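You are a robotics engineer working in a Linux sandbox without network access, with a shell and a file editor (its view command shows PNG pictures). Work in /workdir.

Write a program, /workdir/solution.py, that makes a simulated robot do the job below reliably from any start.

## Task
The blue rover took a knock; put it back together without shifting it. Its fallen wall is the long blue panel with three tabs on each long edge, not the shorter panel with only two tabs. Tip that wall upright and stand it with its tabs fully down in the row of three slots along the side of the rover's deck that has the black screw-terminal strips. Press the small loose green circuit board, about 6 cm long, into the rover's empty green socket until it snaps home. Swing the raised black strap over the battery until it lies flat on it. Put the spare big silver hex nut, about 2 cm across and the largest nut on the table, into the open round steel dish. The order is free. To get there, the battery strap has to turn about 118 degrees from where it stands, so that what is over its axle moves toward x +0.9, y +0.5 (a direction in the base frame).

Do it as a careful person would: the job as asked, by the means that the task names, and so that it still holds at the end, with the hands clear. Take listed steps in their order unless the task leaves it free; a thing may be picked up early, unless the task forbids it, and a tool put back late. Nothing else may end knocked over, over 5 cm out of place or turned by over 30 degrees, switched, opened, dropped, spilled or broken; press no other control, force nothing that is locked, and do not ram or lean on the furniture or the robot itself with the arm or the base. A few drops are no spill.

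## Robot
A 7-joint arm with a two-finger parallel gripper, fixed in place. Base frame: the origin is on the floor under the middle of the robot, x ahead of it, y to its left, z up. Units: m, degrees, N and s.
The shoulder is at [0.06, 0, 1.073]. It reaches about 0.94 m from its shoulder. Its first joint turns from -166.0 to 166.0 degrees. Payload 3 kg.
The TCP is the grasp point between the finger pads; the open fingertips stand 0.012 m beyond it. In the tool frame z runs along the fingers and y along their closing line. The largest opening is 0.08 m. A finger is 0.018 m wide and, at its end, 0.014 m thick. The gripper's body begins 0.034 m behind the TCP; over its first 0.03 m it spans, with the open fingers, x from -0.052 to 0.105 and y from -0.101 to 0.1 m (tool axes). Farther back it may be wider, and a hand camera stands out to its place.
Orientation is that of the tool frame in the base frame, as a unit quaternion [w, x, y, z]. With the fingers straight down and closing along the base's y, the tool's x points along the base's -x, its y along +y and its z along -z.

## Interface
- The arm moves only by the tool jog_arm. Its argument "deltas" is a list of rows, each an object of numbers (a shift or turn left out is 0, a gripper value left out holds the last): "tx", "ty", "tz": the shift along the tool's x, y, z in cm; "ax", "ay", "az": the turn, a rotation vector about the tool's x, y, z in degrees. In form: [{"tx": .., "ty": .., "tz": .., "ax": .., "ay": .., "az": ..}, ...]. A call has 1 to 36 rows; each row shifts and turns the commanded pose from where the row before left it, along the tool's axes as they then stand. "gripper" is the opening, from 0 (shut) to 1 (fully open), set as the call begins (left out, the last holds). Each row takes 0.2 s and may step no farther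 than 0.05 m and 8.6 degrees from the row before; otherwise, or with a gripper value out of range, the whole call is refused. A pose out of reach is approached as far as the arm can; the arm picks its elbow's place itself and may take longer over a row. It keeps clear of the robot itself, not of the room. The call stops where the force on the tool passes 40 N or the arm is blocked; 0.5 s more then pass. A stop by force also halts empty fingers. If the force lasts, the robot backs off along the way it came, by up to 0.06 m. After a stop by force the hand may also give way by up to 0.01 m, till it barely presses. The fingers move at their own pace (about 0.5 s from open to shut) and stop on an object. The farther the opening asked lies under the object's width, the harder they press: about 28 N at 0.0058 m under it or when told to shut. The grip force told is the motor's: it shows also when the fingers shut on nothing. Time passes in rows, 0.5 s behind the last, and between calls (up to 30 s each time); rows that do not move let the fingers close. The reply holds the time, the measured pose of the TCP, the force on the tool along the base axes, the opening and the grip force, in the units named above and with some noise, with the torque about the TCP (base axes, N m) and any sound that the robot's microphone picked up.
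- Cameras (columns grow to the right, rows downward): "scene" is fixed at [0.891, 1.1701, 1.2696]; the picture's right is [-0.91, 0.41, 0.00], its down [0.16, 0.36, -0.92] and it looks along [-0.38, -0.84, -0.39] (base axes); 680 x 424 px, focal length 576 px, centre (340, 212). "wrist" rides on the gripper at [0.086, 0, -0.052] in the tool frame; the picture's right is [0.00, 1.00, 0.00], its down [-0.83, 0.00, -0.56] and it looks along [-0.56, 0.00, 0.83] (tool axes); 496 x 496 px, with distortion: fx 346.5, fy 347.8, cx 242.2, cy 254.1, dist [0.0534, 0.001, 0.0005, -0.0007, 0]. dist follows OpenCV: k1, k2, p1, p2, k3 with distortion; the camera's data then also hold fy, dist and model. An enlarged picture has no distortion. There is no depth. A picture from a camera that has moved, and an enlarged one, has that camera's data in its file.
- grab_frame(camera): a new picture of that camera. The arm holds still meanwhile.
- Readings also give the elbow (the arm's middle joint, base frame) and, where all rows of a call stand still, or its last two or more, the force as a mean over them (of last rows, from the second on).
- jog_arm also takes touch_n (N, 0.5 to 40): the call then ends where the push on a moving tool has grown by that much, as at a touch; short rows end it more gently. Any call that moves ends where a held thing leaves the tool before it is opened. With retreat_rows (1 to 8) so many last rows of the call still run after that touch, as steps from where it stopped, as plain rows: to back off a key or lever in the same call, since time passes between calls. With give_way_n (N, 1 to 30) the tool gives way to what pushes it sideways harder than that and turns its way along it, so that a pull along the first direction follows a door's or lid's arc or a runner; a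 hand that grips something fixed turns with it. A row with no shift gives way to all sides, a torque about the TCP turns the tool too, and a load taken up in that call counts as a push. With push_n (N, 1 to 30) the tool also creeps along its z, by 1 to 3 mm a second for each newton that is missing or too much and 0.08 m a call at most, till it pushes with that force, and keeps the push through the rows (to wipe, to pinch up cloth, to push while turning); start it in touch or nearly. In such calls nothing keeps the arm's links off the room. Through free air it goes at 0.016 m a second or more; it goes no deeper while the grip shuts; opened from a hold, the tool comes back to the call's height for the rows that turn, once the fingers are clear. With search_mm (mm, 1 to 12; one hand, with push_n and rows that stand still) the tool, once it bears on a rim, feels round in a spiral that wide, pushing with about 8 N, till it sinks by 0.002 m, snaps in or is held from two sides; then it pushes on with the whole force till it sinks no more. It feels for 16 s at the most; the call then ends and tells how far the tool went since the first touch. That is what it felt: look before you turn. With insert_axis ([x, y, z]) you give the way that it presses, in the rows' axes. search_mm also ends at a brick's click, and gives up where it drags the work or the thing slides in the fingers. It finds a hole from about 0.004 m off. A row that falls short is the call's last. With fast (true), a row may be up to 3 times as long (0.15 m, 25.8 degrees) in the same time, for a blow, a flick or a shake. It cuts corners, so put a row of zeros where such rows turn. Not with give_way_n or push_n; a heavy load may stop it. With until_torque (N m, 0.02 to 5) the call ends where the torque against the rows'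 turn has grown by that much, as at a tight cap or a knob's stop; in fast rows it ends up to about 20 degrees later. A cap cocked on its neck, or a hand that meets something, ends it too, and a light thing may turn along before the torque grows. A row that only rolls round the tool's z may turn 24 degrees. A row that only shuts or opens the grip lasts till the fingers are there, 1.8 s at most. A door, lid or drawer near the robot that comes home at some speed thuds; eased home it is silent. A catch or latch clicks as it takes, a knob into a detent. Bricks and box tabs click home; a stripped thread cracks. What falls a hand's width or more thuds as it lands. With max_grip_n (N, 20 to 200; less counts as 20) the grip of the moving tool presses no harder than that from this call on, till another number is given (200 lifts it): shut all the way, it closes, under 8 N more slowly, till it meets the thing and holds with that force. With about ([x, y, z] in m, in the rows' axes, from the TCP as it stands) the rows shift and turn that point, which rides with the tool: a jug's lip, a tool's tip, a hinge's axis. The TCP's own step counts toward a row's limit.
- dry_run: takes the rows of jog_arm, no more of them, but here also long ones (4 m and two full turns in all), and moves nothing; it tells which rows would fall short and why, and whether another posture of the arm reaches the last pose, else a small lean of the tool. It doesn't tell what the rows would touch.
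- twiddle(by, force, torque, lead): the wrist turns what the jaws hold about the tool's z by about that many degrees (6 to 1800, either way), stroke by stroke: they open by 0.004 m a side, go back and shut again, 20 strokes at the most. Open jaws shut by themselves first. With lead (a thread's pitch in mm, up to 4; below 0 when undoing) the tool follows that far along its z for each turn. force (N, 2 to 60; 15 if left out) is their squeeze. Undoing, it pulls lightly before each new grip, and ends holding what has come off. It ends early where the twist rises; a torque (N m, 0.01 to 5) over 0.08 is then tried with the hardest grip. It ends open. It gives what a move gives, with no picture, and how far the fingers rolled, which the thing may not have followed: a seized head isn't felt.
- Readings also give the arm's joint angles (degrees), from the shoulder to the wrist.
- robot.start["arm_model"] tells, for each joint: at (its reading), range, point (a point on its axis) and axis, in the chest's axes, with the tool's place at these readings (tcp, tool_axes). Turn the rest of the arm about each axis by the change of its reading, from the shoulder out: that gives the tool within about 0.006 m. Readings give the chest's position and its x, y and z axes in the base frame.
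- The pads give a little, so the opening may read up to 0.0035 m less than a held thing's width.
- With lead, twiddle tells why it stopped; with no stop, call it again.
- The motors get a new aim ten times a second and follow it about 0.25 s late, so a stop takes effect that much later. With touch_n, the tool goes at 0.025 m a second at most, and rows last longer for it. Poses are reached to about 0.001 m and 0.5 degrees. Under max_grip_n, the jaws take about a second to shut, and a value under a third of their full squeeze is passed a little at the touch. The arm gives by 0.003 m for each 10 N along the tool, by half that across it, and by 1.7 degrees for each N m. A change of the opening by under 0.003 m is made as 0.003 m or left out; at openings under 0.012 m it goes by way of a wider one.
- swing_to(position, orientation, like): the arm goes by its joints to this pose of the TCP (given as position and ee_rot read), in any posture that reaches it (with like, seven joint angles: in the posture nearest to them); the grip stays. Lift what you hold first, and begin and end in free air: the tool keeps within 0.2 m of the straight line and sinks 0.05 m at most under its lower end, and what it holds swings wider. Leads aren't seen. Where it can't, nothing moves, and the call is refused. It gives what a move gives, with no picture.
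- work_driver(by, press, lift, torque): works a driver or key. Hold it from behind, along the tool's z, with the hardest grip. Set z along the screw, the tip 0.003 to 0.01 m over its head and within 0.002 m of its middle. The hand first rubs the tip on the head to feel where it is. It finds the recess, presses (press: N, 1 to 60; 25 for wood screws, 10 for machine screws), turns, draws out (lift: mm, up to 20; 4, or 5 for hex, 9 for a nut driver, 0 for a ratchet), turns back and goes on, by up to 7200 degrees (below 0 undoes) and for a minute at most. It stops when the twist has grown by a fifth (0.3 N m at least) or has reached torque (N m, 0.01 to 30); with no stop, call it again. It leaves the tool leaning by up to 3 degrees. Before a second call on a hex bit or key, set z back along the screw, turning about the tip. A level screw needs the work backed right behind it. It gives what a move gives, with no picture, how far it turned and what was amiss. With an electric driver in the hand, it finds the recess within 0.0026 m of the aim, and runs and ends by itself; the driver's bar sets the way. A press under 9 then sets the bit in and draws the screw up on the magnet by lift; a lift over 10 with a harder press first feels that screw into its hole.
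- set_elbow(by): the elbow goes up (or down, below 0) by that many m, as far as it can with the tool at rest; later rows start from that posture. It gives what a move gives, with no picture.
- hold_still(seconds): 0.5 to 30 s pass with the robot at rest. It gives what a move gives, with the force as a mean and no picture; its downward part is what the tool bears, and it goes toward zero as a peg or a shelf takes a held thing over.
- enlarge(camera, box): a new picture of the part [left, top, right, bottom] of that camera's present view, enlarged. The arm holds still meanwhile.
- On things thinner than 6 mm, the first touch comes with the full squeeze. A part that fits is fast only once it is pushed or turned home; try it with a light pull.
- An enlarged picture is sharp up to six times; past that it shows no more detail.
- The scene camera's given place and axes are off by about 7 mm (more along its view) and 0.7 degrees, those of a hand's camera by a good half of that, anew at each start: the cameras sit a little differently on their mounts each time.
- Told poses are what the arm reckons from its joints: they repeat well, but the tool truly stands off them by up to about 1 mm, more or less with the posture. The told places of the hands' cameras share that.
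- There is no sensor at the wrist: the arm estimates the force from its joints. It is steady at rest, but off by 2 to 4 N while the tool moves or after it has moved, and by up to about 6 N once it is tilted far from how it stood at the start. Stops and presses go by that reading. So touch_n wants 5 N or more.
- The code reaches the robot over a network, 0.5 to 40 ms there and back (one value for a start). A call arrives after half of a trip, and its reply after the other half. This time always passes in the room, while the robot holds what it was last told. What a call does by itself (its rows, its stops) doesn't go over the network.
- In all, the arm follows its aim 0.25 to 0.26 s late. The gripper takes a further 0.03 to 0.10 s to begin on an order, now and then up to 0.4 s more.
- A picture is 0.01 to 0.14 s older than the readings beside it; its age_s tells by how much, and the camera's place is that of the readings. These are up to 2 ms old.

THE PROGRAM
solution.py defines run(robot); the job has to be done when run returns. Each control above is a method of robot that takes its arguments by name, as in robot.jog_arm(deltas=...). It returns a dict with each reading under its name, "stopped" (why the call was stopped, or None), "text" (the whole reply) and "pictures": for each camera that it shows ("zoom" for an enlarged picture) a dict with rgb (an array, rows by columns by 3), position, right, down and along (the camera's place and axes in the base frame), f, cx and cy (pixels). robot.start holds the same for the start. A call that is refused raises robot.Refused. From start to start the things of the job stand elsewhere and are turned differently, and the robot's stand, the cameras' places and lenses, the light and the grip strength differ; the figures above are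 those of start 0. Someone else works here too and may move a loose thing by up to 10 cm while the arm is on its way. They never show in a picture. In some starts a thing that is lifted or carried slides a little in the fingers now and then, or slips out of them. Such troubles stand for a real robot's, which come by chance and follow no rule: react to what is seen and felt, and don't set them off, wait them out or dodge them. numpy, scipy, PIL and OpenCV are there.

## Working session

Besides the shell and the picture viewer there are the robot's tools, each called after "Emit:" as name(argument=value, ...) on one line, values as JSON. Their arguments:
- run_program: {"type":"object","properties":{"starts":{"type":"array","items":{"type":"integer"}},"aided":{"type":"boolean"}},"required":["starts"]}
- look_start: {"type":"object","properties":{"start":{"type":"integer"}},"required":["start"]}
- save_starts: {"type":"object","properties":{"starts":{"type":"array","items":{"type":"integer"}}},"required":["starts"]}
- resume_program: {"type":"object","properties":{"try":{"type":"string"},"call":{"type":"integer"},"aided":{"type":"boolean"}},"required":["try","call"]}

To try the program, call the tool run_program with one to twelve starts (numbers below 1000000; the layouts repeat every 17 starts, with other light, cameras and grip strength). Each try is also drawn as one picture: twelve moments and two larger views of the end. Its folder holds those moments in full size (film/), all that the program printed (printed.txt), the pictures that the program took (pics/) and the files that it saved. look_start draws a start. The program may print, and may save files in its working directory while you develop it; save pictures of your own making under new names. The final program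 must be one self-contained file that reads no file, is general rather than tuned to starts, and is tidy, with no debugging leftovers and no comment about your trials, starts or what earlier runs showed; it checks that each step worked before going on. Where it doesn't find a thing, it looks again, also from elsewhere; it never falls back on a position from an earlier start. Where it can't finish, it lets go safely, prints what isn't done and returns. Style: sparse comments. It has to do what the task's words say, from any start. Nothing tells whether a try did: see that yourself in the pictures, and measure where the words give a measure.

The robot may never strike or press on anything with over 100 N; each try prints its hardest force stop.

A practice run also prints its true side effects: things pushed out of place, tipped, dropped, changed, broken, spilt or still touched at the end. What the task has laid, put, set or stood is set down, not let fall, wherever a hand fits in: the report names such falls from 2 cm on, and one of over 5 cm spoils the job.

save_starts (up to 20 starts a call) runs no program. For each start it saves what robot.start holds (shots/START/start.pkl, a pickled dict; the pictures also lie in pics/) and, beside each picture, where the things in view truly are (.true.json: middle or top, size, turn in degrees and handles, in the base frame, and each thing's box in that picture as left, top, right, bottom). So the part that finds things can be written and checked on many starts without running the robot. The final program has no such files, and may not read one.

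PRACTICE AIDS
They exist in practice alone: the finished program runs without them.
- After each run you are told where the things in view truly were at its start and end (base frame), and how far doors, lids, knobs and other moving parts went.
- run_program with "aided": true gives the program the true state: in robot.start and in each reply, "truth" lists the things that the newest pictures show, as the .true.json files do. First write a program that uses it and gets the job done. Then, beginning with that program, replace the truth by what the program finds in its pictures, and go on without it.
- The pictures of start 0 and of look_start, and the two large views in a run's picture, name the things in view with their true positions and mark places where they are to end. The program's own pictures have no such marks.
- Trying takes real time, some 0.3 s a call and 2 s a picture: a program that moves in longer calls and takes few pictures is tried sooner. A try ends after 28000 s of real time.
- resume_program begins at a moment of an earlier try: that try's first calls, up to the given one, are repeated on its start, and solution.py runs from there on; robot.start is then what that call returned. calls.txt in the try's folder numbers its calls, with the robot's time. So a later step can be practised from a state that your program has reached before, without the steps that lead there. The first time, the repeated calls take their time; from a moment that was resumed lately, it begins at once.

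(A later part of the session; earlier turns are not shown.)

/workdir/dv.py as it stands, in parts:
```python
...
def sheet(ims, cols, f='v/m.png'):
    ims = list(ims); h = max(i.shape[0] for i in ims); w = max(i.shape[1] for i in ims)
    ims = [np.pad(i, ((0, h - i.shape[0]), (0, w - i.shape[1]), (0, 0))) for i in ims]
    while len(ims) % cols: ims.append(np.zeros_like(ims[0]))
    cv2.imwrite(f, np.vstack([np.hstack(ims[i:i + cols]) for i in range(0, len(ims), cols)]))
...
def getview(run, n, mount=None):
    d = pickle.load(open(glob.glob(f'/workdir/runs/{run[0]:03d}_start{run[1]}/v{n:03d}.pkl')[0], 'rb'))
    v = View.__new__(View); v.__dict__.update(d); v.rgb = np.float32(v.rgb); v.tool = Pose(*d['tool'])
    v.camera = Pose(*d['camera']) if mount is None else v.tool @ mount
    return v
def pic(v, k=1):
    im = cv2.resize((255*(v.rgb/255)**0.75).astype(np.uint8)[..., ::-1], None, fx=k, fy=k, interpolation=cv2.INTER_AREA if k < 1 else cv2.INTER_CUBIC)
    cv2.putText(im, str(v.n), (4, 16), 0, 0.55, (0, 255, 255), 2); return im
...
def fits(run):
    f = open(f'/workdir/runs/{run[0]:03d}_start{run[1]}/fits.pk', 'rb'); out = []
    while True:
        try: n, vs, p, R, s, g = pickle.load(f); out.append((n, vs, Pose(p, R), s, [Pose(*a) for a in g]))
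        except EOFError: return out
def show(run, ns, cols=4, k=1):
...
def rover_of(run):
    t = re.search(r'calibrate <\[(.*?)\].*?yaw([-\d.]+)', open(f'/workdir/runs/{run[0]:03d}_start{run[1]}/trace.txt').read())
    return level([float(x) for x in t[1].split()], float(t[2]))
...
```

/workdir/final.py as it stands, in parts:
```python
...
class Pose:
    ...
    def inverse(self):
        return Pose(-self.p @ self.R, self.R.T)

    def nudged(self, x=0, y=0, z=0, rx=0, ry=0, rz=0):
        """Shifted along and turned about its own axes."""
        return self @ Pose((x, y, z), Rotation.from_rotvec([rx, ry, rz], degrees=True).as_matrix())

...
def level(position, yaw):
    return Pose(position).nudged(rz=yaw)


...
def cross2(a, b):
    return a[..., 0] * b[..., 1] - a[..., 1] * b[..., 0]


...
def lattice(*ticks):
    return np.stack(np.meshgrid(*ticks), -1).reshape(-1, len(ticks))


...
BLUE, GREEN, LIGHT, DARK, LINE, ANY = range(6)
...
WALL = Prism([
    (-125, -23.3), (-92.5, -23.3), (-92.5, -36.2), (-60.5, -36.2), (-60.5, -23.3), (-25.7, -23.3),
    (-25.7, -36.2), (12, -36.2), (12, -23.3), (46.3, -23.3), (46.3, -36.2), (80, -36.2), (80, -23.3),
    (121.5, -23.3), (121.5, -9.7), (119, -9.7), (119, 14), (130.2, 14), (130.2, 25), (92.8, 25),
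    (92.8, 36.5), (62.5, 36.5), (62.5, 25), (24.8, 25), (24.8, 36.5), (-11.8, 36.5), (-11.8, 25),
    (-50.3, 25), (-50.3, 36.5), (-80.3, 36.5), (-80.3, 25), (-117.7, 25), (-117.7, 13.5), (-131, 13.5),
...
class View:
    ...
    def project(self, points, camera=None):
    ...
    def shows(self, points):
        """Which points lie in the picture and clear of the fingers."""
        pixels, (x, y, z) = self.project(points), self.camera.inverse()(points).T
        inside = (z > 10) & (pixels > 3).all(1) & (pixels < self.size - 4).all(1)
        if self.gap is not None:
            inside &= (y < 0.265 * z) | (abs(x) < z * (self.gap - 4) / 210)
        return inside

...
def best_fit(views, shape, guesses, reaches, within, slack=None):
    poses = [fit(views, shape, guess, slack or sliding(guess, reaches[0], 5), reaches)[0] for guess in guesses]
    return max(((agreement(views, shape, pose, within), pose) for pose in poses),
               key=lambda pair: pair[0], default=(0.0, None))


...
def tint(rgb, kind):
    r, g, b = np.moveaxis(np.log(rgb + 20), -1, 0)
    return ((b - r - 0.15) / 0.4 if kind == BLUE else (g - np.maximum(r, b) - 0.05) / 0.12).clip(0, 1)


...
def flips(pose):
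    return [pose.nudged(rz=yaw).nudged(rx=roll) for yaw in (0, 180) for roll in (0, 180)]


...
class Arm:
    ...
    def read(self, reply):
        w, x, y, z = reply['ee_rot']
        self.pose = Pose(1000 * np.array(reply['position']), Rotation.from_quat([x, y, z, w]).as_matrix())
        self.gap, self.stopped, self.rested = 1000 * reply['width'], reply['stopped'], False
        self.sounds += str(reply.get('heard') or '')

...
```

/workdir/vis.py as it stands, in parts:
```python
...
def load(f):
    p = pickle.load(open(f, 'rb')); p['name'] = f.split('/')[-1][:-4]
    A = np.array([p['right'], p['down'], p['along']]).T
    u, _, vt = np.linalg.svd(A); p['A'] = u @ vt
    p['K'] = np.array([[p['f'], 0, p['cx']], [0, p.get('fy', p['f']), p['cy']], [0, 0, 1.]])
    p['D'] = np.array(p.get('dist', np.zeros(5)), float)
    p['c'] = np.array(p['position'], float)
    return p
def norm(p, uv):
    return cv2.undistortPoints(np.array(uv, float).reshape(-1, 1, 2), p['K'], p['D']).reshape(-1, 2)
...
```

Emit:
resume_program(try="027_start1", call=385)

```text
start 1: the program ran to its end; ended at 447 s after 7 calls; force stops 0; side effects: none; picture: runs/028_start1/film.png
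truly, at the start (base frame, m): slotted wall panel middle [0.269, 0.518, 0.746], turned -60.0 degrees; far deck slots top [0.508, 0.282, 0.812], turned 120.0 degrees; rover chassis middle [0.574, 0.429, 0.805], turned 120.0 degrees; battery strap middle [0.61, 0.269, 0.88], turned to 120.0 degrees (shut -3.0, open 170.0); nut middle [0.403, 0.615, 0.744], turned 135.0 degrees; steel parts dish middle [0.332, 0.709, 0.752], turned 137.0 degrees; motor nut middle [0.573, 0.241, 0.827], turned 120.0 degrees; motor nut middle [0.595, 0.254, 0.827], turned 120.0 degrees; motor nut middle [0.587, 0.214, 0.827], turned 120.0 degrees; rover battery middle [0.636, 0.307, 0.839], turned 120.0 degrees; motor nut middle [0.611, 0.226, 0.827], turned 120.0 degrees
truly, at the end (base frame, m): slotted wall panel middle [0.304, 0.544, 0.777], turned 120.0 degrees; far deck slots top [0.508, 0.282, 0.812], turned 120.0 degrees; rover chassis middle [0.574, 0.429, 0.805], turned 120.0 degrees; battery strap middle [0.61, 0.269, 0.88], turned to 120.0 degrees (shut -3.0, open 170.0); nut middle [0.403, 0.615, 0.744], turned 135.0 degrees; steel parts dish middle [0.332, 0.709, 0.752], turned 137.0 degrees; motor nut middle [0.573, 0.241, 0.827], turned 120.0 degrees; motor nut middle [0.595, 0.254, 0.827], turned 120.0 degrees; motor nut middle [0.587, 0.214, 0.827], turned 120.0 degrees; rover battery middle [0.636, 0.307, 0.839], turned 120.0 degrees; motor nut middle [0.611, 0.226, 0.827], turned 120.0 degrees; drive wheel middle [0.555, 0.212, 0.778], turned to 0.0 degrees (shut 0.0, open 360.0); timber stand middle [0.63, 0.321, 0.776], turned 120.0 degrees; balance wire middle [0.693, 0.156, 0.798]; balance wire middle [0.696, 0.157, 0.799]; balance wire middle [0.698, 0.158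, 0.798]
truly, parts that move: battery strap turns from -3 (shut) to 170 (open) degrees: 120 at the start, 120 to 120 on the way, 120 at the end; drive wheel turns from 0 (shut) to 360 (open) degrees: 0 at the start, 0 to 0 on the way, 0 at the end; drive wheel turns from 0 (shut) to 360 (open) degrees: 0 at the start, 0 to 0 on the way, 0 at the end; drive wheel turns from 0 (shut) to 360 (open) degrees: 0 at the start, 0 to 0 on the way, 0 at the end; brass wool slides from 0 (shut) to 11 (open) mm: -0 at the start, -0 to -0 on the way, -0 at the end; glue gun switch slides from 0 (shut) to 8 (open) mm: 0 at the start, 0 to 0 on the way, 0 at the end; glue gun trigger slides from 0 (shut) to 8 (open) mm: -0 at the start, -0 to -0 on the way, -0 at the end; start button slides from 0 (shut) to 2 (open) mm: -0 at the start, -0 to -0 on the way, -0 at the end
clock: 446.6
position: [0.501, 0.2966, 0.8986]
ee_rot: [0.001, 0.495, 0.869, 0.002]
ft_force: [-0.1, -0.4, -1.3]
mean force: [-0.07, -0.36, -1.33]
ft_torque: [-0.2, -0.08, 0.19]
width: 0.0795
grasp_force: 0.2
joint angles: [158.0, -22.0, -124.5, 129.9, -28.3, 40.6, 113.0]
elbow: [0.2349, 0.0021, 1.349]
chest position: [-0.0, -0.0, 1.0729]
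chest axes: [[1.0, 0.0, 0.0], [0.0, 1.0, 0.0], [0.0, 0.0, 1.0]]
[-59.33   0.01] 33.92329193465055
0 [-59.59  -0.  ] every row is in reach
0 [-59.59  -0.  ] would fall short: row 2, 3, 4 (row 2: joint 1, 7 at its end (1 is at the shoulder); short by 0.019 m and 0.0 degrees; another posture of the arm reaches the last pose)
180 [120.41  -0.  ] every row is in reach
180 [120.41  -0.  ] would fall short: row 5, 6, 7 (row 5: joint 1 at its end (1 is at the shoulder); short by 0.019 m and 10.0 degrees; another posture of the arm reaches the last pose)
{'at': [53.2, -19.75, 1.09, 129.76, 0.43, 69.93, 54.11], 'range': [[-164.0, 164.0], [-99.0, 99.0], [-164.0, 164.0], [6.0, 174.0], [-164.0, 164.0], [-33.0, 179.0], [-209.0, 119.0]], 'point': [[0.06, 0.0, 0.0], [0.06, 0.0, 0.0], [-0.004, -0.0855, 0.2974], [0.0413, -0.0224, 0.3253], [0.2689, 0.2931, 0.2714], [0.2689, 0.2931, 0.2714], [0.3206, 0.3645, 0.1645]], 'axis': [[0.0, 0.0, 1.0], [-0.8008, 0.599, 0.0], [-0.2024, -0.2706, 0.9412], [-0.8114, 0.5845, -0.0065], [0.551, 0.7611, -0.3422], [-0.8099, 0.5866, 0.0005], [0.0002, 0.0012, -1.0]], 'slides': [False, False, False, False, False, False, False], 'tcp': [0.3206, 0.3646, 0.0645], 'tool_axes': [[-1.0, 0.0004, -0.0002], [0.0004, 1.0, 0.0012], [0.0002, 0.0012, -1.0]]}
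```

```bash
cd /workdir; python3 - <<'EOF'
import pickle,glob
s=pickle.load(open(sorted(glob.glob('shots/*/start.pkl'))[0],'rb')); print([k for k in s])
for f in sorted(glob.glob('shots/*/start.pkl')):
    s=pickle.load(open(f,'rb')); print(f, s['position'], s.get('joint angles') or s.get('joint_angles'))
EOF
for s in 2 3 5; do echo == $s; cat runs/027_start$s/printed.txt; grep -E 'trace_wall' runs/027_start$s/trace.txt | cut -c1-150; done
python3 -c "
from dv import *
show((27,1),[22,23,24,25,75,76,77,79],4)"
```

```text
['stopped', 'text', 'clock', 'position', 'ee_rot', 'ft_force', 'ft_torque', 'width', 'grasp_force', 'joint angles', 'elbow', 'chest position', 'chest axes', 'pictures', 'arm_model']
shots/0/start.pkl [0.0779, 0.4304, 1.0769] [67.1, -21.7, 19.2, 139.3, 7.9, 61.5, 81.2]
shots/1/start.pkl [0.3206, 0.3645, 1.1375] [53.2, -19.8, 1.1, 129.8, 0.4, 69.9, 54.1]
shots/10/start.pkl [0.0834, 0.4738, 1.1244] [68.4, -15.5, 17.2, 126.8, 4.9, 68.0, 83.2]
shots/11/start.pkl [0.3979, 0.1022, 1.1265] [14.6, -37.3, 1.9, 145.4, 1.2, 71.8, 15.9]
shots/12/start.pkl [0.3761, 0.2872, 1.0911] [41.2, -21.8, 1.0, 138.5, 0.4, 63.3, 41.9]
shots/13/start.pkl [0.3349, 0.449, 1.0536] [58.4, -2.6, 0.2, 124.4, 0.0, 58.2, 58.5]
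shots/14/start.pkl [0.4067, 0.3496, 1.1349] [44.5, -11.9, 0.7, 122.4, 0.1, 69.4, 45.2]
shots/15/start.pkl [0.4498, 0.1352, 1.1359] [18.4, -26.1, 0.6, 135.6, 0.3, 70.6, 18.9]
shots/16/start.pkl [0.3382, 0.3479, 1.0929] [51.0, -18.6, 0.3, 135.3, 0.1, 63.3, 51.3]
shots/2/start.pkl [0.4126, -0.0097, 1.1105] [-0.3, -36.9, -1.1, 147.5, -0.7, 69.4, -0.9]
shots/3/start.pkl [0.1675, 0.5156, 1.0453] [77.5, -2.0, 0.7, 124.8, -0.1, 57.1, 78.1]
shots/4/start.pkl [0.5292, 0.0061, 1.0383] [0.7, -11.1, 0.1, 136.2, 0.0, 54.9, 0.8]
shots/5/start.pkl [0.4486, -0.0419, 1.1296] [-4.0, -30.0, -1.8, 139.6, -0.9, 70.3, -5.3]
shots/6/start.pkl [0.4623, 0.2978, 1.0505] [36.4, -6.6, 0.1, 129.5, -0.1, 57.2, 36.5]
shots/7/start.pkl [0.3885, 0.1329, 1.1251] [19.7, -37.0, 2.0, 145.4, 1.2, 71.6, 20.8]
shots/8/start.pkl [0.4372, 0.3425, 1.073] [41.7, -6.4, 0.5, 125.8, 0.1, 60.6, 42.2]
shots/9/start.pkl [0.1583, 0.4445, 1.1063] [76.6, -17.4, 0.9, 132.2, 0.3, 65.3, 77.3]
== 2
 est [-85.4 324.5 -78.6] x [0.01 1.   0.  ] y [-1.    0.01  0.  ] true (array([-85.5, 326. , -79.2]), -91, 90)
T: a move ended early (stopped in row 18: the held thing left the tool; t [-43. 324.  12.]
 est [-40.8 326.2 -48.8] x [0.97 0.24 0.  ] y [-0.  0.  1.] true (array([-41. , 326.5, -48.2]), -167, 0)
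 est [-42.7 323.7 -48.8] x [-0.  1.  0.] y [-0. -0.  1.] true (array([-42.6, 323.9, -48.2]), -91, 0)
T: forced drop at 226 [ -1. 213. 110.]
 est [ -0.4 214.7  50.6] x [ 0. -1. -0.] y [-0. -0.  1.] true (array([ -3.3, 250.7, -16.2]), 92, 22)
T: the wall was not found [-178. -162.  217.]
 est [ -0.4 214.7  50.6] x [ 0. -1. -0.] y [-0. -0.  1.] true (array([ -3.3, 250.7, -16.2]), 92, 22)
T: the wall was not found [-178. -162.  217.]
 est [ -0.4 214.7  50.6] x [ 0. -1. -0.] y [-0. -0.  1.] true (array([ -3.3, 250.7, -16.2]), 92, 22)
T: the wall was not found [-179. -161.  216.]
 est [ -3.5 250.  -16.3] x [ 0.04 -0.93  0.37] y [0.   0.37 0.93] true (array([ -3.3, 250.7, -16.2]), 92, 22)
 est [-48.9 324.4 -48.8] x [-0. -1.  0.] y [ 0. -0.  1.] true (array([-48.8, 325.2, -48.2]), 89, 0)
T: the wall has slid in the fingers [ -1. 159.  82.]
 est [ -0.9 158.9  50.7] x [ 0. -1. -0.] y [ 0. -0.  1.] true (array([-48.8, 325.2, -48.2]), 90, 0)
T: the wall was not found [-179. -162.  215.]
 est [ -0.9 158.9  50.7] x [ 0. -1. -0.] y [ 0. -0.  1.] true (array([-48.8, 325.2, -48.2]), 90, 0)
T: the wall was not found [-177. -161.  216.]
the wall was not found
v23 trace_wall True <[-40.83 326.16 -48.8 ] z[ 0.24 -0.97  0.  ] yaw14.10> x[0.97 0.24 0.  ]
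v29 trace_wall True <[-42.71 323.74 -48.8 ] z[1. 0. 0.] yaw90.15> x[-0.  1.  0.]
v42 trace_wall False <[ -0.45 214.68  50.6 ] z[-1. -0. -0.] yaw-89.83> x[ 0. -1. -0.]
v56 trace_wall False <[ -0.45 214.68  50.6 ] z[-1. -0. -0.] yaw-89.83> x[ 0. -1. -0.]
v70 trace_wall False <[ -0.45 214.68  50.6 ] z[-1. -0. -0.] yaw-89.83> x[ 0. -1. -0.]
v84 trace_wall True <[ -3.53 250.04 -16.34] z[-1.   -0.04  0.01] yaw-87.66> x[ 0.04 -0.93  0.37]
v89 trace_wall True <[-48.85 324.39 -48.8 ] z[-1.  0.  0.] yaw-90.01> x[-0. -1.  0.]
v103 trace_wall False <[ -0.92 158.92  50.7 ] z[-1. -0.  0.] yaw-89.91> x[ 0. -1. -0.]
v116 trace_wall False <[ -0.92 158.92  50.7 ] z[-1. -0.  0.] yaw-89.91> x[ 0. -1. -0.]
== 3
 est [-86.1 325.  -78.6] x [0.01 1.   0.  ] y [-1.    0.01  0.  ] true (array([-86.1, 324.7, -78.1]), -91, 90)
T: forced drop at 226 [  0. 213. 112.]
 est [  0.4 213.7  50.7] x [ 0. -1. -0.] y [ 0. -0.  1.] true (array([  1.3, 246.5, -14.1]), 89, 22)
T: the wall was not found [-194. -116.  209.]
 est [  0.4 213.7  50.7] x [ 0. -1. -0.] y [ 0. -0.  1.] true (array([  1.3, 246.5, -14.1]), 89, 22)
T: the wall was not found [-195. -115.  210.]
 est [  0.8 245.9 -15.5] x [-0.   -0.92  0.38] y [0.   0.38 0.92] true (array([  1.3, 246.5, -14.1]), 89, 22)
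 est [-43.4 324.5 -48.8] x [-0. -1.  0.] y [ 0. -0.  1.] true (array([-43.1, 324.9, -47.1]), 89, 0)
T: forced drop at 118 [  1. 106. 112.]
 est [  1.3 105.4  52.1] x [ 0. -1. -0.] y [-0.01 -0.    1.  ] true (array([  1.9, 133.5,  37.9]), 90, 0)
T: the wall was not found [-194. -116.  210.]
 est [  1.3 105.4  52.1] x [ 0. -1. -0.] y [-0.01 -0.    1.  ] true (array([  1.9, 133.5,  37.9]), 90, 0)
T: the wall was not found [-193. -116.  208.]
 est [  1.3 105.4  52.1] x [ 0. -1. -0.] y [-0.01 -0.    1.  ] true (array([  1.9, 133.5,  37.9]), 90, 0)
T: the wall was not found [-194. -116.  209.]
 est [  1.3 105.4  52.1] x [ 0. -1. -0.] y [-0.01 -0.    1.  ] true (array([  1.9, 133.5,  37.9]), 90, 0)
T: the wall was not found [-195. -116.  210.]
the wall was not found
v24 trace_wall False <[  0.4  213.74  50.71] z[-1. -0.  0.] yaw-89.97> x[ 0. -1. -0.]
v38 trace_wall False <[  0.4  213.74  50.71] z[-1. -0.  0.] yaw-89.97> x[ 0. -1. -0.]
v52 trace_wall True <[  0.82 245.92 -15.48] z[-1.  0. -0.] yaw-90.05> x[-0.   -0.92  0.38]
v57 trace_wall True <[-43.4  324.53 -48.8 ] z[-1.  0.  0.] yaw-90.14> x[-0. -1.  0.]
v71 trace_wall False <[  1.34 105.44  52.1 ] z[-1.   -0.   -0.01] yaw-89.78> x[ 0. -1. -0.]
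v85 trace_wall False <[  1.34 105.44  52.1 ] z[-1.   -0.   -0.01] yaw-89.78> x[ 0. -1. -0.]
v99 trace_wall False <[  1.34 105.44  52.1 ] z[-1.   -0.   -0.01] yaw-89.78> x[ 0. -1. -0.]
v113 trace_wall False <[  1.34 105.44  52.1 ] z[-1.   -0.   -0.01] yaw-89.78> x[ 0. -1. -0.]
== 5
 est [-89.4 324.5 -78.6] x [0. 1. 0.] y [-1.  0.  0.] true (array([-89.8, 321.7, -78.4]), -90, 90)
T: forced drop at 226 [ -2. 213. 112.]
 est [ -1.  213.6  51.2] x [-0.01 -1.   -0.01] y [ 0.   -0.01  1.  ] true (array([ -2.4, 247. , -15.4]), 90, 22)
T: the wall was not found [-184. -142.  208.]
 est [ -1.  213.6  51.2] x [-0.01 -1.   -0.01] y [ 0.   -0.01  1.  ] true (array([ -2.4, 247. , -15.4]), 90, 22)
T: the wall was not found [-183. -142.  208.]
 est [ -1.  213.6  51.2] x [-0.01 -1.   -0.01] y [ 0.   -0.01  1.  ] true (array([ -2.4, 247. , -15.4]), 90, 22)
T: the wall was not found [-184. -142.  209.]
 est [ -2.4 247.3 -15.8] x [-0.01 -0.93  0.38] y [0.01 0.38 0.93] true (array([ -2.4, 247. , -15.4]), 90, 22)
 est [-46.9 323.4 -48.8] x [-0. -1.  0.] y [ 0. -0.  1.] true (array([-47.6, 322.7, -47.4]), 90, 0)
T: a move ended early (stopped in row 6: the held thing left the tool; th [ -0. 322.  82.]
 est [-47.5 322.4 -78.6] x [-0.05 -1.   -0.  ] y [-1.    0.05  0.  ] true (array([-47.2, 321.4, -78.4]), 87, 90)
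T: a move ended early (stopped in row 9: the held thing left the tool; th [-89. 326. -45.]
 est [-82.9 325.2 -78.6] x [-0.06 -1.   -0.  ] y [-1.    0.06  0.  ] true (array([-83.8, 324. , -78.4]), 87, 90)
T: a move ended early (stopped in row 5: the held thing left the tool; th [ -7. 322.  69.]
 est [-66.2 313.2 -78.6] x [-0.15 -0.99  0.  ] y [-0.99  0.15  0.  ] true (array([-66.1, 312.6, -78.4]), 82, 90)
 est [-88.6 325.5 -78.6] x [-0.01 -1.    0.  ] y [-1.    0.01  0.  ] true (array([-89.2, 324.8, -78.4]), 90, 90)
T: a move ended early (stopped in row 14: the held thing left the tool; t [-59. 319.  -3.]
a move ended early (stopped in row 14: the held thing left the tool; the commanded pose is now the measured one)
v24 trace_wall False <[ -0.99 213.64  51.2 ] z[-1.    0.01  0.  ] yaw-90.39> x[-0.01 -1.   -0.01]
v38 trace_wall False <[ -0.99 213.64  51.2 ] z[-1.    0.01  0.  ] yaw-90.39> x[-0.01 -1.   -0.01]
v52 trace_wall False <[ -0.99 213.64  51.2 ] z[-1.    0.01  0.  ] yaw-90.39> x[-0.01 -1.   -0.01]
v66 trace_wall True <[ -2.37 247.34 -15.77] z[-1.    0.01  0.  ] yaw-90.31> x[-0.01 -0.93  0.38]
v71 trace_wall True <[-46.91 323.44 -48.8 ] z[-1.  0.  0.] yaw-90.12> x[-0. -1.  0.]
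```

View /workdir/v/m.png

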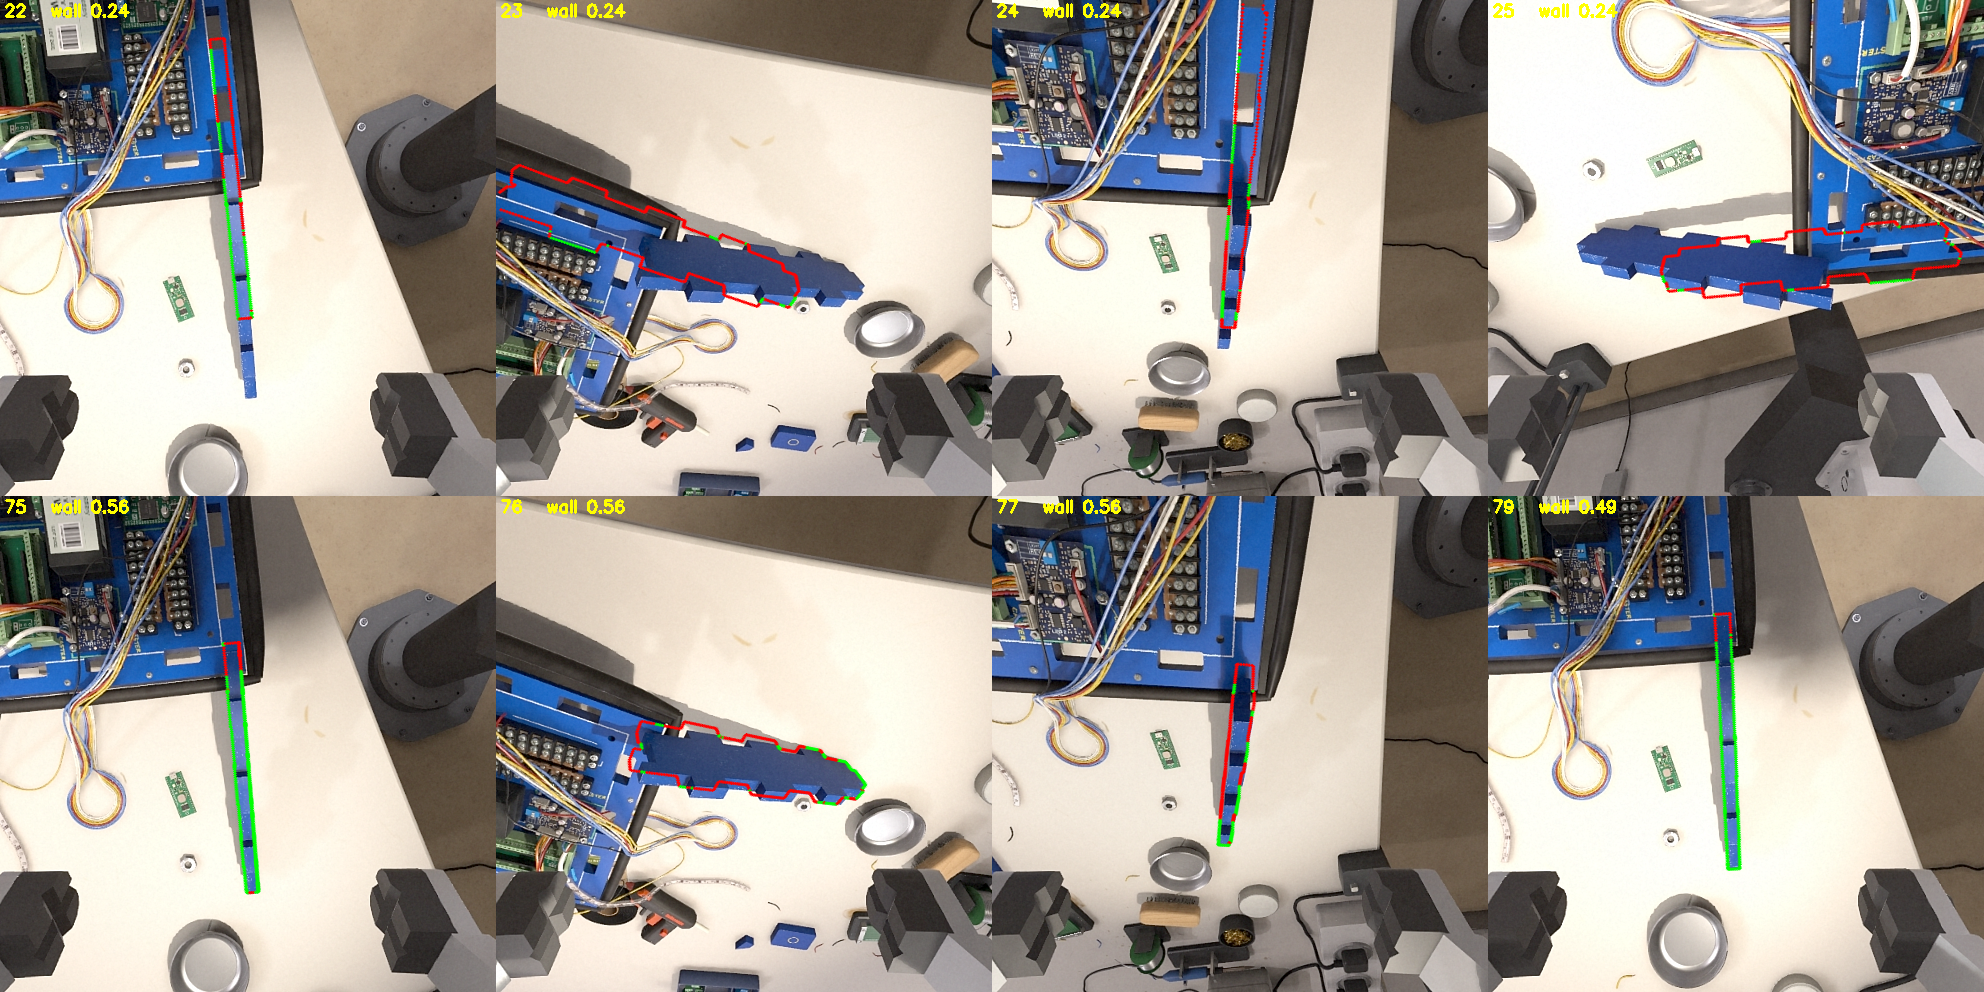

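```bash
cd /workdir; python3 - <<'EOF'
from dv import *
ims=[]
for run,ns in (((27,1),[22,23,25]),((27,3),[68,69,70,71]),((27,2),[81,82,84]),((27,5),[63,64])):
    for n in ns:
        v=getview(run,n); r,g,b=np.moveaxis(cv2.GaussianBlur(v.rgb,(0,0),1)+10,-1,0)
        m=tint(v.rgb,BLUE)>0.5
        a=np.uint8((r/g).clip(0,1)*255); a=cv2.applyColorMap(a,cv2.COLORMAP_JET); a[~m]=0
        ims.append(np.vstack([pic(v,0.65),cv2.resize(a,None,fx=.65,fy=.65,interpolation=cv2.INTER_AREA)]))
sheet(ims,6)
EOF
```

```text
(no output)
```

View /workdir/v/m.png

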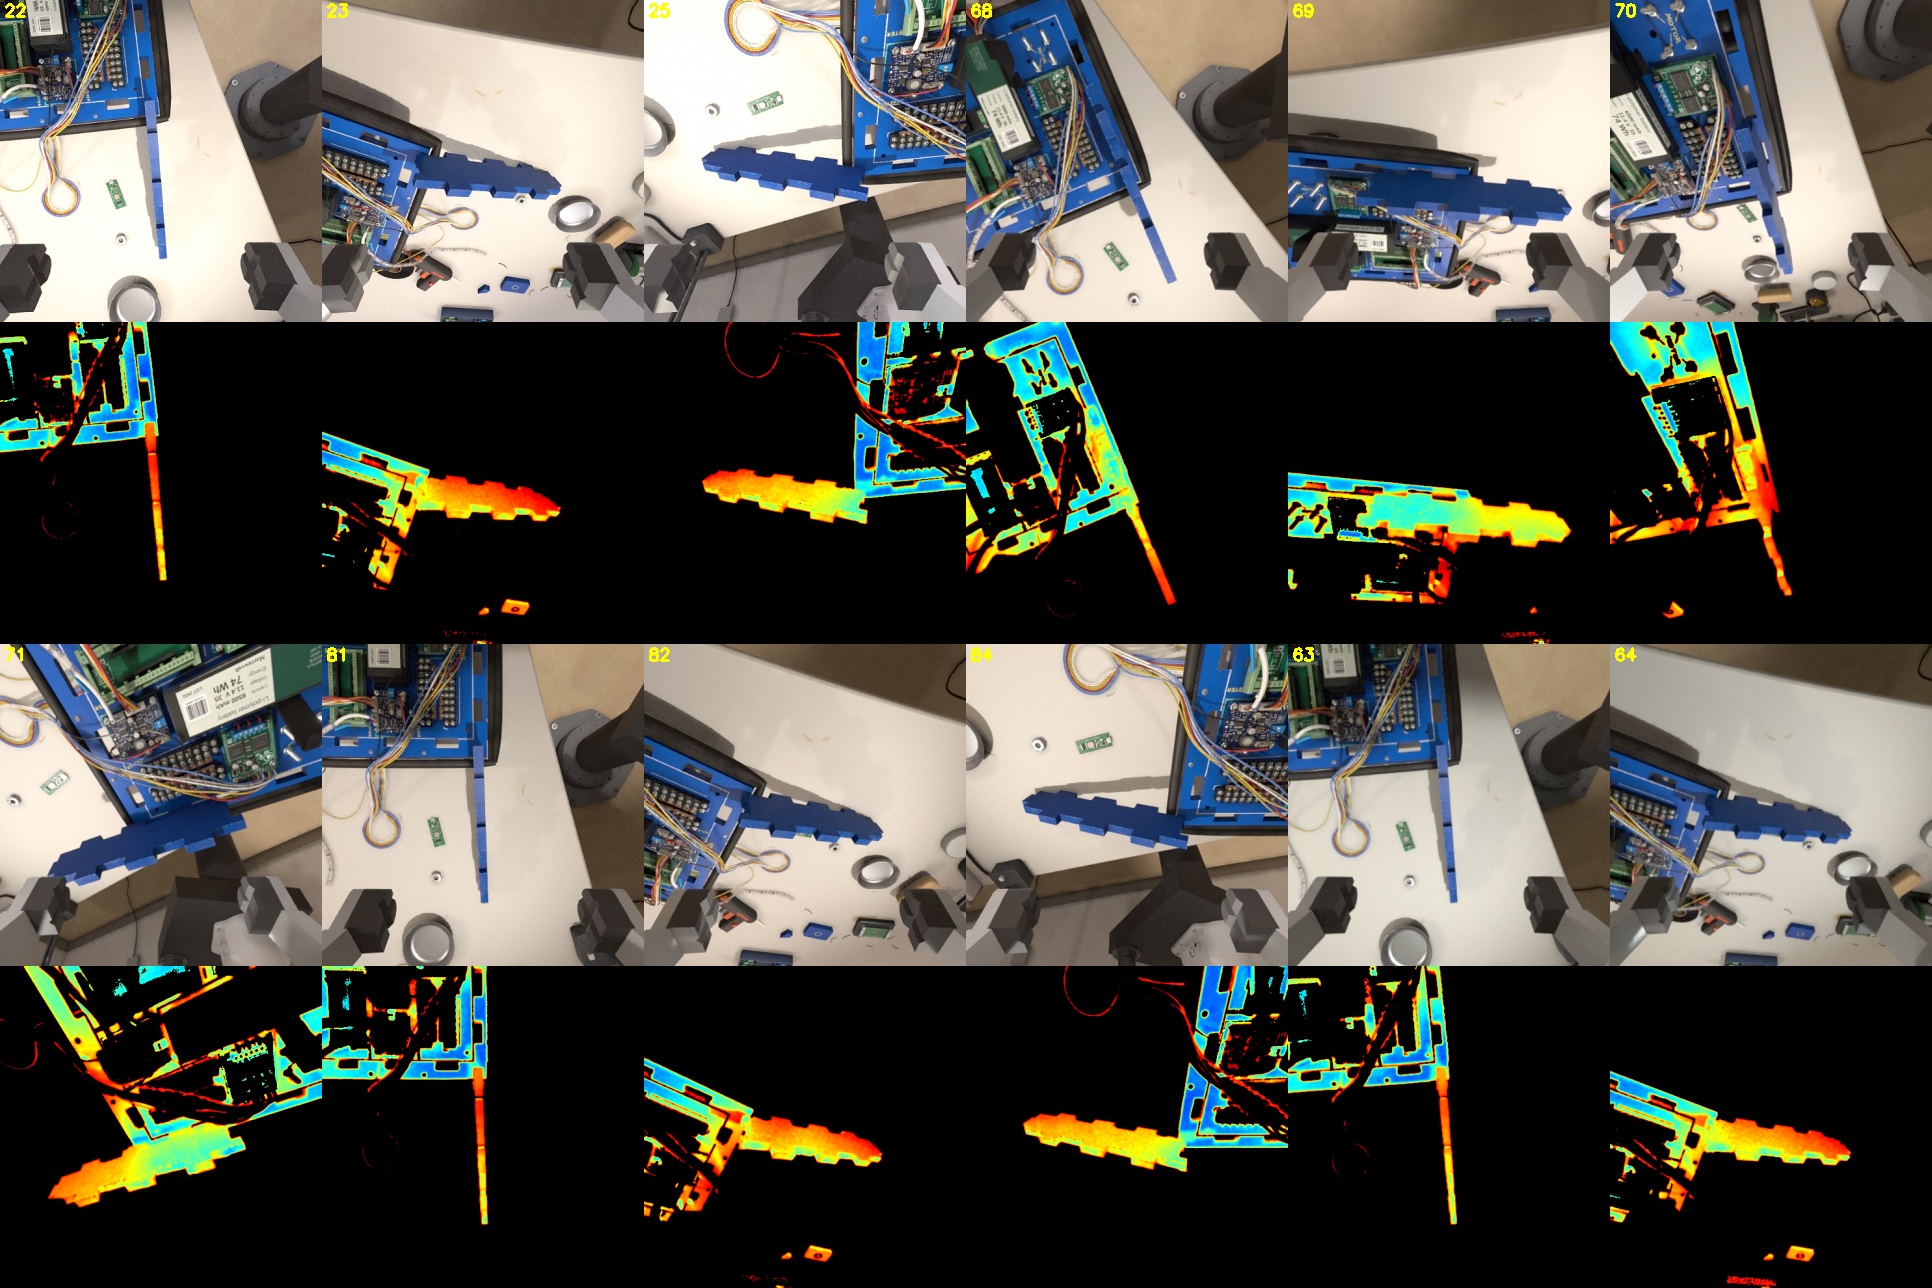

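```bash
cd /workdir; cat > tw.py <<'EOF'
from dv import *
import re
def cases(runs):
    out = []
    for run in runs:
        T = open(f'runs/{run[0]:03d}_start{run[1]}/trace.txt').read().split('\n'); F = fits(run); rover = rover_of(run)
        truths = [[float(x) for x in re.findall(r'-?[\d.]+', l.split('true')[1])] for l in open(f'runs/{run[0]:03d}_start{run[1]}/printed.txt') if l.startswith(' est')]
        k = 0; last = None
        for l in T:
            if ' trace_wall ' in l:
                n = int(l.split()[0][1:]); f = [f for f in F if f[0] == 'wall' and f[1][-1] == n and len(f[1]) > 2]
                if f: out.append((run, f[0][1], rover, truths[k], f[0][3]))
            if 'find_wall' in l: k += 1
    return out
def spot_of(views):
    A = sum(np.eye(3) - np.outer(v.camera.R[:, 2], v.camera.R[:, 2]) for v in views)
    return np.linalg.solve(A, sum((np.eye(3) - np.outer(v.camera.R[:, 2], v.camera.R[:, 2])) @ v.camera.p for v in views))

def hull_of(view, points):
    return cv2.convexHull(np.float32(view.project(points)))[:, 0]

def fit_patch(views, points, kind, guesses, floor, other):
    gaps, samples = [], []
    for view in views:
        mask = np.uint8(tint(view.rgb, kind) > 0.5)
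        gaps.append(cv2.distanceTransform(1 - mask, cv2.DIST_L2, 5))
        cv2.fillConvexPoly(mask, np.int32(hull_of(view, other)), 0)
        pixels = np.argwhere(cv2.erode(mask, np.ones((5, 5))))[:, ::-1]
        pixels = pixels[np.linalg.norm(pixels - view.centre, axis=1) < 210]
        samples.append(pixels[::len(pixels) // 60 + 1])

    def errors(step, guess):
        placed = guess.nudged(*step)(points)
        parts = [3 * (floor - placed[:, 2]).clip(0)]
        for view, gap, pixels in zip(views, gaps, samples):
            hull = hull_of(view, placed)
            sides = np.roll(hull, -1, 0) - hull
            parts.append((cross2(pixels[:, None] - hull, sides) / np.linalg.norm(sides, axis=1)).max(1).clip(0))
            parts.append(np.where(view.shows(placed), map_coordinates(gap, view.project(placed).T[::-1], order=1), 4))
        return np.concatenate(parts)

    results = []
    for pose in guesses:
        for tolerance in (20, 2):
            result = least_squares(errors, np.zeros(6), loss='cauchy', f_scale=tolerance, max_nfev=20, args=(pose,), diff_step=None)
            pose = pose.nudged(*result.x)
        results.append((result.cost / len(result.fun), pose))
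    return sorted(results, key=lambda pair: pair[0])

def trace(views, rover, spot, yaw):
    bench = rover.p[2] - 85
    other = rover(lattice((-30, 290), (-170, 150), (-85, 30)))
    other = rover(lattice((-16, 273), (-157, 140), (-15, 0)))
    guesses = [level(spot, yaw).nudged(*shift, rx=roll) for shift in lattice((-50, 50), (-50, 50), (0,)) for roll in (0, 90)]
    res = fit_patch(views, WALL.points, BLUE, guesses, bench, other)
    for _ in range(2):
        res = fit_patch(views, WALL.points, BLUE, [f for _, p in res[:2] for f in flips(p)], bench, other)
    return res
def one(c):
    run, ns, rover, truth, old = c
    views = [getview(run, n) for n in ns]; t = time.process_time()
    res = trace(views, rover, spot_of(views), rover.yaw + 90)
    cost, p = res[0]; t = time.process_time() - t
    s, q = best_fit(views, WALL, [p], (4, 2, 1), 0.8, (3, 3, 3, 3, 1, 1))
    return f'{run} {ns[0]} old {old:.2f} costs {np.array([r[0] for r in res[:5]])} err {rover.inverse()(p.p) - truth[:3]} edge {s:.2f} {rover.inverse()(q.p) - truth[:3]} y {q.R[:, 1] @ rover.R} {t:.1f}s'
if __name__ == '__main__':
    from multiprocessing import Pool
    cv2.setNumThreads(0)
    for l in Pool(4).map(one, cases([(27, s) for s in (1, 2, 3, 5)])): print(l)
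EOF
nproc; OMP_NUM_THREADS=1 python3 tw.py
```

```text
2
(27, 1) 22 old 0.24 costs [0.4  0.47 0.49 0.5  0.52] err [-1.13 -0.47 -6.01] edge 0.87 [-0.07  0.17 -0.04] y [0.   0.38 0.92] 2.9s
(27, 1) 36 old 0.35 costs [1.42 1.44 1.45 1.48 1.48] err [  7.35 -84.45  -2.14] edge 0.17 [  6.49 -85.75   0.85] y [-0.    0.07  1.  ] 1.5s
(27, 1) 49 old 0.38 costs [1.18 1.21 1.23 1.25 1.26] err [  2.82 -88.32  -1.19] edge 0.28 [ -1.59 -84.33   6.25] y [-0.04  0.15  0.99] 1.9s
(27, 1) 62 old 0.40 costs [0.76 0.78 0.78 0.78 0.8 ] err [ -2.22 -74.86  17.89] edge 0.37 [ -3.15 -73.59  18.36] y [0.02 0.13 0.99] 1.6s
(27, 1) 75 old 0.56 costs [0.57 0.59 0.59 0.61 0.62] err [ -1.   -27.89  -5.58] edge 0.41 [ -0.75 -29.38  -2.1 ] y [-0.02  0.23  0.97] 1.8s
(27, 1) 79 old 0.49 costs [1.37 1.4  1.45 1.47 1.49] err [  1.35 -50.81  -4.85] edge 0.09 [  1.38 -53.78  -3.4 ] y [ 0.04 -0.    1.  ] 2.0s
(27, 1) 84 old 0.99 costs [0.53 0.54 0.6  0.6  0.66] err [ 0.49  1.15 -0.11] edge 0.99 [ 0.51 -0.44 -0.94] y [-0. -0.  1.] 1.8s
(27, 2) 20 old 0.88 costs [7.84 7.9  7.9  8.04 8.16] err [ 50.64 -57.85  27.25] edge 0.04 [ 50.09 -55.66  28.83] y [-0.99  0.03 -0.1 ] 10.9s
(27, 2) 26 old 0.98 costs [0.66 0.66 0.67 0.68 0.7 ] err [-1.1   2.61  3.73] edge 0.79 [-0.1   0.31 -0.27] y [-0. -0. -1.] 11.2s
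(27, 2) 39 old 0.23 costs [0.46 0.48 0.5  0.5  0.51] err [-0.59 -3.55 -2.53] edge 0.91 [-0.37 -0.6  -0.14] y [-0.    0.38  0.93] 2.7s
(27, 2) 53 old 0.30 costs [0.43 0.51 0.52 0.57 0.57] err [-0.75 -0.36 -0.79] edge 0.91 [-0.18 -0.8  -0.31] y [-0.    0.38  0.93] 2.5s
(27, 2) 67 old 0.31 costs [0.57 0.58 0.6  0.61 0.62] err [-0.32 -9.41 -6.55] edge 0.47 [-0.18 -3.37 -6.95] y [0.01 0.31 0.95] 2.4s
(27, 2) 81 old 0.91 costs [0.56 0.58 0.62 0.63 0.7 ] err [-2.2   3.   -1.43] edge 0.74 [-0.17 -0.62  0.76] y [-0.   -0.38 -0.93] 2.5s
(27, 2) 86 old 0.98 costs [0.82 0.87 0.88 0.91 0.94] err [-0.3   7.88  8.56] edge 0.66 [-0.07  7.62  0.37] y [-0. -0. -1.] 7.8s
(27, 2) 100 old 0.12 costs [2.99 3.08 3.13 3.21 3.26] err [   6.33 -114.96   19.89] edge 0.15 [   4.53 -113.72   14.86] y [-0.01 -0.02 -1.  ] 1.7s
(27, 2) 113 old 0.11 costs [2.71 2.92 2.93 3.02 3.1 ] err [  10.8  -107.8    15.21] edge 0.11 [   9.95 -106.13   14.98] y [0.07 0.12 0.99] 1.6s
(27, 3) 21 old 0.34 costs [1.21 1.43 1.46 1.46 1.47] err [  0.49 -80.95   0.37] edge 0.31 [ -1.34 -80.47  -3.13] y [0.02 0.02 1.  ] 2.2s
(27, 3) 35 old 0.39 costs [0.4  0.4  0.44 0.47 0.48] err [-0.4   2.18 -5.59] edge 0.72 [-0.62 -0.65 -0.74] y [-0.01 -0.39 -0.92] 2.4s
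(27, 3) 49 old 0.90 costs [0.42 0.42 0.43 0.44 0.48] err [-0.85 -5.33 -7.87] edge 0.51 [-0.74 -4.26 -6.41] y [-0.01 -0.32 -0.95] 2.4s
(27, 3) 54 old 0.99 costs [0.71 0.77 0.78 0.82 0.86] err [-2.46  8.63  1.11] edge 0.72 [-0.32  5.69 -0.62] y [ 0. -0. -1.] 2.3s
(27, 3) 68 old 0.31 costs [3.31 3.31 3.36 3.36 3.38] err [ -9.88  19.51 -45.95] edge 0.07 [-10.67  17.99 -46.24] y [ 1.   -0.04 -0.06] 1.8s
(27, 3) 82 old 0.28 costs [2.55 2.65 2.79 2.81 2.87] err [  1.48  18.6  -53.57] edge 0.13 [ -2.15  20.57 -56.16] y [-0.08 -0.06  1.  ] 1.8s
(27, 3) 96 old 0.30 costs [1.34 1.54 1.59 1.66 1.66] err [  2.37  12.93 -30.59] edge 0.14 [  3.88  13.13 -26.18] y [ 0.16 -0.04 -0.99] 2.2s
(27, 3) 110 old 0.31 costs [3.78 3.81 3.87 3.92 3.97] err [ 41.51  14.29 -59.88] edge 0.10 [ 40.92  15.57 -60.31] y [-0.11 -0.08  0.99] 2.0s
(27, 5) 21 old 0.37 costs [1.23 1.24 1.25 1.26 1.26] err [  1.15 -80.36   4.1 ] edge 0.23 [ -0.58 -78.41   4.03] y [-0.02 -0.08 -1.  ] 2.3s
(27, 5) 35 old 0.31 costs [0.39 0.39 0.44 0.44 0.45] err [ 0.21 -0.52 -0.38] edge 0.84 [ 0.25  0.53 -0.49] y [0.   0.38 0.93] 2.3s
(27, 5) 49 old 0.32 costs [0.52 0.52 0.54 0.55 0.59] err [-0.01 -7.23 -5.06] edge 0.45 [ 0.28 -2.92 -5.1 ] y [0.   0.32 0.95] 2.8s
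(27, 5) 63 old 0.86 costs [0.59 0.67 0.68 0.7  0.72] err [ 0.14  0.61 -8.1 ] edge 0.53 [-0.01  0.43 -1.23] y [-0.01 -0.36 -0.93] 2.8s
(27, 5) 68 old 0.95 costs [0.7  0.74 0.76 0.81 0.82] err [0.43 8.71 6.65] edge 0.69 [0.66 5.83 0.58] y [-0.01  0.   -1.  ] 4.2s/workdir/tw.py:27: RuntimeWarning: invalid value encountered in cast
  cv2.fillConvexPoly(mask, np.int32(hull_of(view, other)), 0)
/workdir/tw.py:27: RuntimeWarning: invalid value encountered in cast
  cv2.fillConvexPoly(mask, np.int32(hull_of(view, other)), 0)
```

```bash
cd /workdir; python3 - <<'EOF'
s=open('tw.py').read()
s=s.replace("""    return cv2.convexHull(np.float32(view.project(points)))[:, 0]""","""    pixels = view.project(points).clip(-5000, 5000)
    return pixels[cv2.convexHull(np.float32(pixels), returnPoints=False)[:, 0]]""").replace('Pool(4)','Pool(2)')
open('tw.py','w').write(s)
EOF
OMP_NUM_THREADS=1 python3 tw.py
```

```text
(27, 1) 22 old 0.24 costs [0.32 0.34 0.39 0.39 0.43] err [-1.37  0.37 -2.65] edge 0.87 [-0.07  0.17 -0.04] y [0.   0.38 0.92] 2.8s
(27, 1) 36 old 0.35 costs [0.48 0.49 0.5  0.54 0.55] err [-0.53  4.65  4.  ] edge 0.63 [-1.05  0.01  1.3 ] y [-0.03 -0.39 -0.92] 2.3s
(27, 1) 49 old 0.38 costs [0.37 0.37 0.37 0.37 0.38] err [ -1.6  -23.31   5.71] edge 0.39 [ -3.08 -22.97   3.7 ] y [0.07 0.3  0.95] 2.2s
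(27, 1) 62 old 0.40 costs [0.3  0.32 0.33 0.34 0.36] err [-0.98 -9.26  2.72] edge 0.52 [ -1.32 -10.65   4.96] y [-0.03 -0.38 -0.92] 2.5s
(27, 1) 75 old 0.56 costs [0.39 0.4  0.4  0.4  0.41] err [ -0.96 -14.99   0.44] edge 0.64 [ -1.63 -11.82   5.21] y [0.03 0.38 0.92] 2.2s
(27, 1) 79 old 0.49 costs [0.35 0.36 0.41 0.42 0.45] err [-0.97  0.35 -0.57] edge 0.90 [-0.28  0.37 -0.54] y [0.   0.38 0.92] 2.8s
(27, 1) 84 old 0.99 costs [0.54 0.58 0.6  0.61 0.66] err [ 0.35  1.41 -0.67] edge 0.99 [ 0.51 -0.44 -0.94] y [-0. -0.  1.] 1.9s
(27, 2) 20 old 0.88 costs [7.38 7.39 7.51 7.52 7.54] err [ 45.53 -70.4   29.51] edge 0.03 [ 44.21 -68.7   30.39] y [1.   0.07 0.04] 2.5s
(27, 2) 26 old 0.98 costs [0.57 0.57 0.61 0.62 0.66] err [-0.59 -0.32  0.3 ] edge 0.98 [-0.12 -0.17 -1.25] y [-0. -0.  1.] 2.3s
(27, 2) 39 old 0.23 costs [0.4  0.41 0.46 0.47 0.52] err [-0.58  0.01 -0.75] edge 0.91 [-0.38 -0.6  -0.14] y [-0.    0.38  0.93] 2.8s
(27, 2) 53 old 0.30 costs [0.41 0.45 0.47 0.48 0.49] err [-0.15 -1.6  -2.32] edge 0.91 [-0.18 -0.81 -0.3 ] y [-0.    0.38  0.93] 2.9s
(27, 2) 67 old 0.31 costs [0.43 0.44 0.47 0.48 0.54] err [-0.25 -0.94 -0.02] edge 0.90 [-0.23 -0.84 -0.51] y [0.   0.38 0.93] 2.8s
(27, 2) 81 old 0.91 costs [0.41 0.46 0.46 0.51 0.54] err [-0.08 -0.45  0.36] edge 0.91 [-0.24 -0.67 -0.14] y [0.   0.37 0.93] 2.7s
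(27, 2) 86 old 0.98 costs [0.62 0.65 0.69 0.69 0.74] err [-0.18 -0.17  2.7 ] edge 0.98 [-0.06 -0.81 -0.71] y [-0.  0.  1.] 2.7s
(27, 2) 100 old 0.12 costs [2.7  2.7  2.72 2.74 2.78] err [  17.07 -112.24   23.66] edge 0.08 [  18.25 -112.69   19.7 ] y [-0.05  0.01  1.  ] 2.5s
(27, 2) 113 old 0.11 costs [2.39 2.4  2.42 2.42 2.45] err [ 10.05 -89.84  21.26] edge 0.17 [  6.55 -85.61   9.13] y [ 0.02 -0.06 -1.  ] 2.5s
(27, 3) 21 old 0.34 costs [0.3  0.31 0.36 0.37 0.39] err [-0.43 -1.25 -0.66] edge 0.91 [-0.51 -0.51 -0.88] y [0.   0.38 0.92] 2.6s
(27, 3) 35 old 0.39 costs [0.3  0.31 0.36 0.37 0.41] err [-0.72  0.68 -1.8 ] edge 0.85 [-0.67 -0.7  -1.61] y [0.01 0.38 0.92] 2.7s
(27, 3) 49 old 0.90 costs [0.31 0.33 0.35 0.39 0.41] err [-0.7   0.32 -1.31] edge 0.90 [-0.5  -0.58 -1.37] y [0.   0.38 0.92] 2.9s
(27, 3) 54 old 0.99 costs [0.51 0.58 0.59 0.61 0.67] err [-1.04  0.64 -1.18] edge 0.99 [-0.32 -0.37 -1.66] y [-0.  0.  1.] 2.4s
(27, 3) 68 old 0.31 costs [0.35 0.38 0.4  0.42 0.43] err [-1.12 -2.   -7.56] edge 0.40 [ 0.38 -0.6  -5.52] y [-0.   -0.05  1.  ] 2.7s
(27, 3) 82 old 0.28 costs [0.28 0.35 0.36 0.38 0.39] err [ 0.89  0.06 -3.78] edge 0.69 [-0.42 -0.23 -1.14] y [0. 0. 1.] 2.6s
(27, 3) 96 old 0.30 costs [0.33 0.35 0.36 0.37 0.37] err [ 0.09  1.12 -8.07] edge 0.67 [-0.25 -0.11 -1.15] y [0.01 0.   1.  ] 2.5s
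(27, 3) 110 old 0.31 costs [0.38 0.39 0.4  0.4  0.4 ] err [-3.3  -3.52 -4.1 ] edge 0.32 [-3.64 -1.64 -4.28] y [-0.01  0.03 -1.  ] 2.7s
(27, 5) 21 old 0.37 costs [0.5  0.52 0.52 0.52 0.53] err [  0.38 -28.04   5.43] edge 0.31 [ -0.68 -30.1    9.12] y [-0.02 -0.25 -0.97] 3.0s
(27, 5) 35 old 0.31 costs [0.41 0.44 0.46 0.47 0.49] err [0.4  0.78 1.02] edge 0.84 [ 0.25  0.53 -0.49] y [0.   0.38 0.93] 2.8s
(27, 5) 49 old 0.32 costs [0.39 0.4  0.44 0.44 0.48] err [-0.44  1.9  -0.76] edge 0.86 [0.26 0.37 0.02] y [0.   0.38 0.93] 2.6s
(27, 5) 63 old 0.86 costs [0.44 0.45 0.45 0.46 0.53] err [ -0.72 -11.39   1.86] edge 0.59 [  0.03 -11.17   4.22] y [0.   0.38 0.93] 2.7s
(27, 5) 68 old 0.95 costs [0.49 0.52 0.58 0.59 0.65] err [ 0.77  1.79 -0.6 ] edge 0.95 [ 0.68  0.74 -0.41] y [ 0. -0.  1.] 2.6s
```

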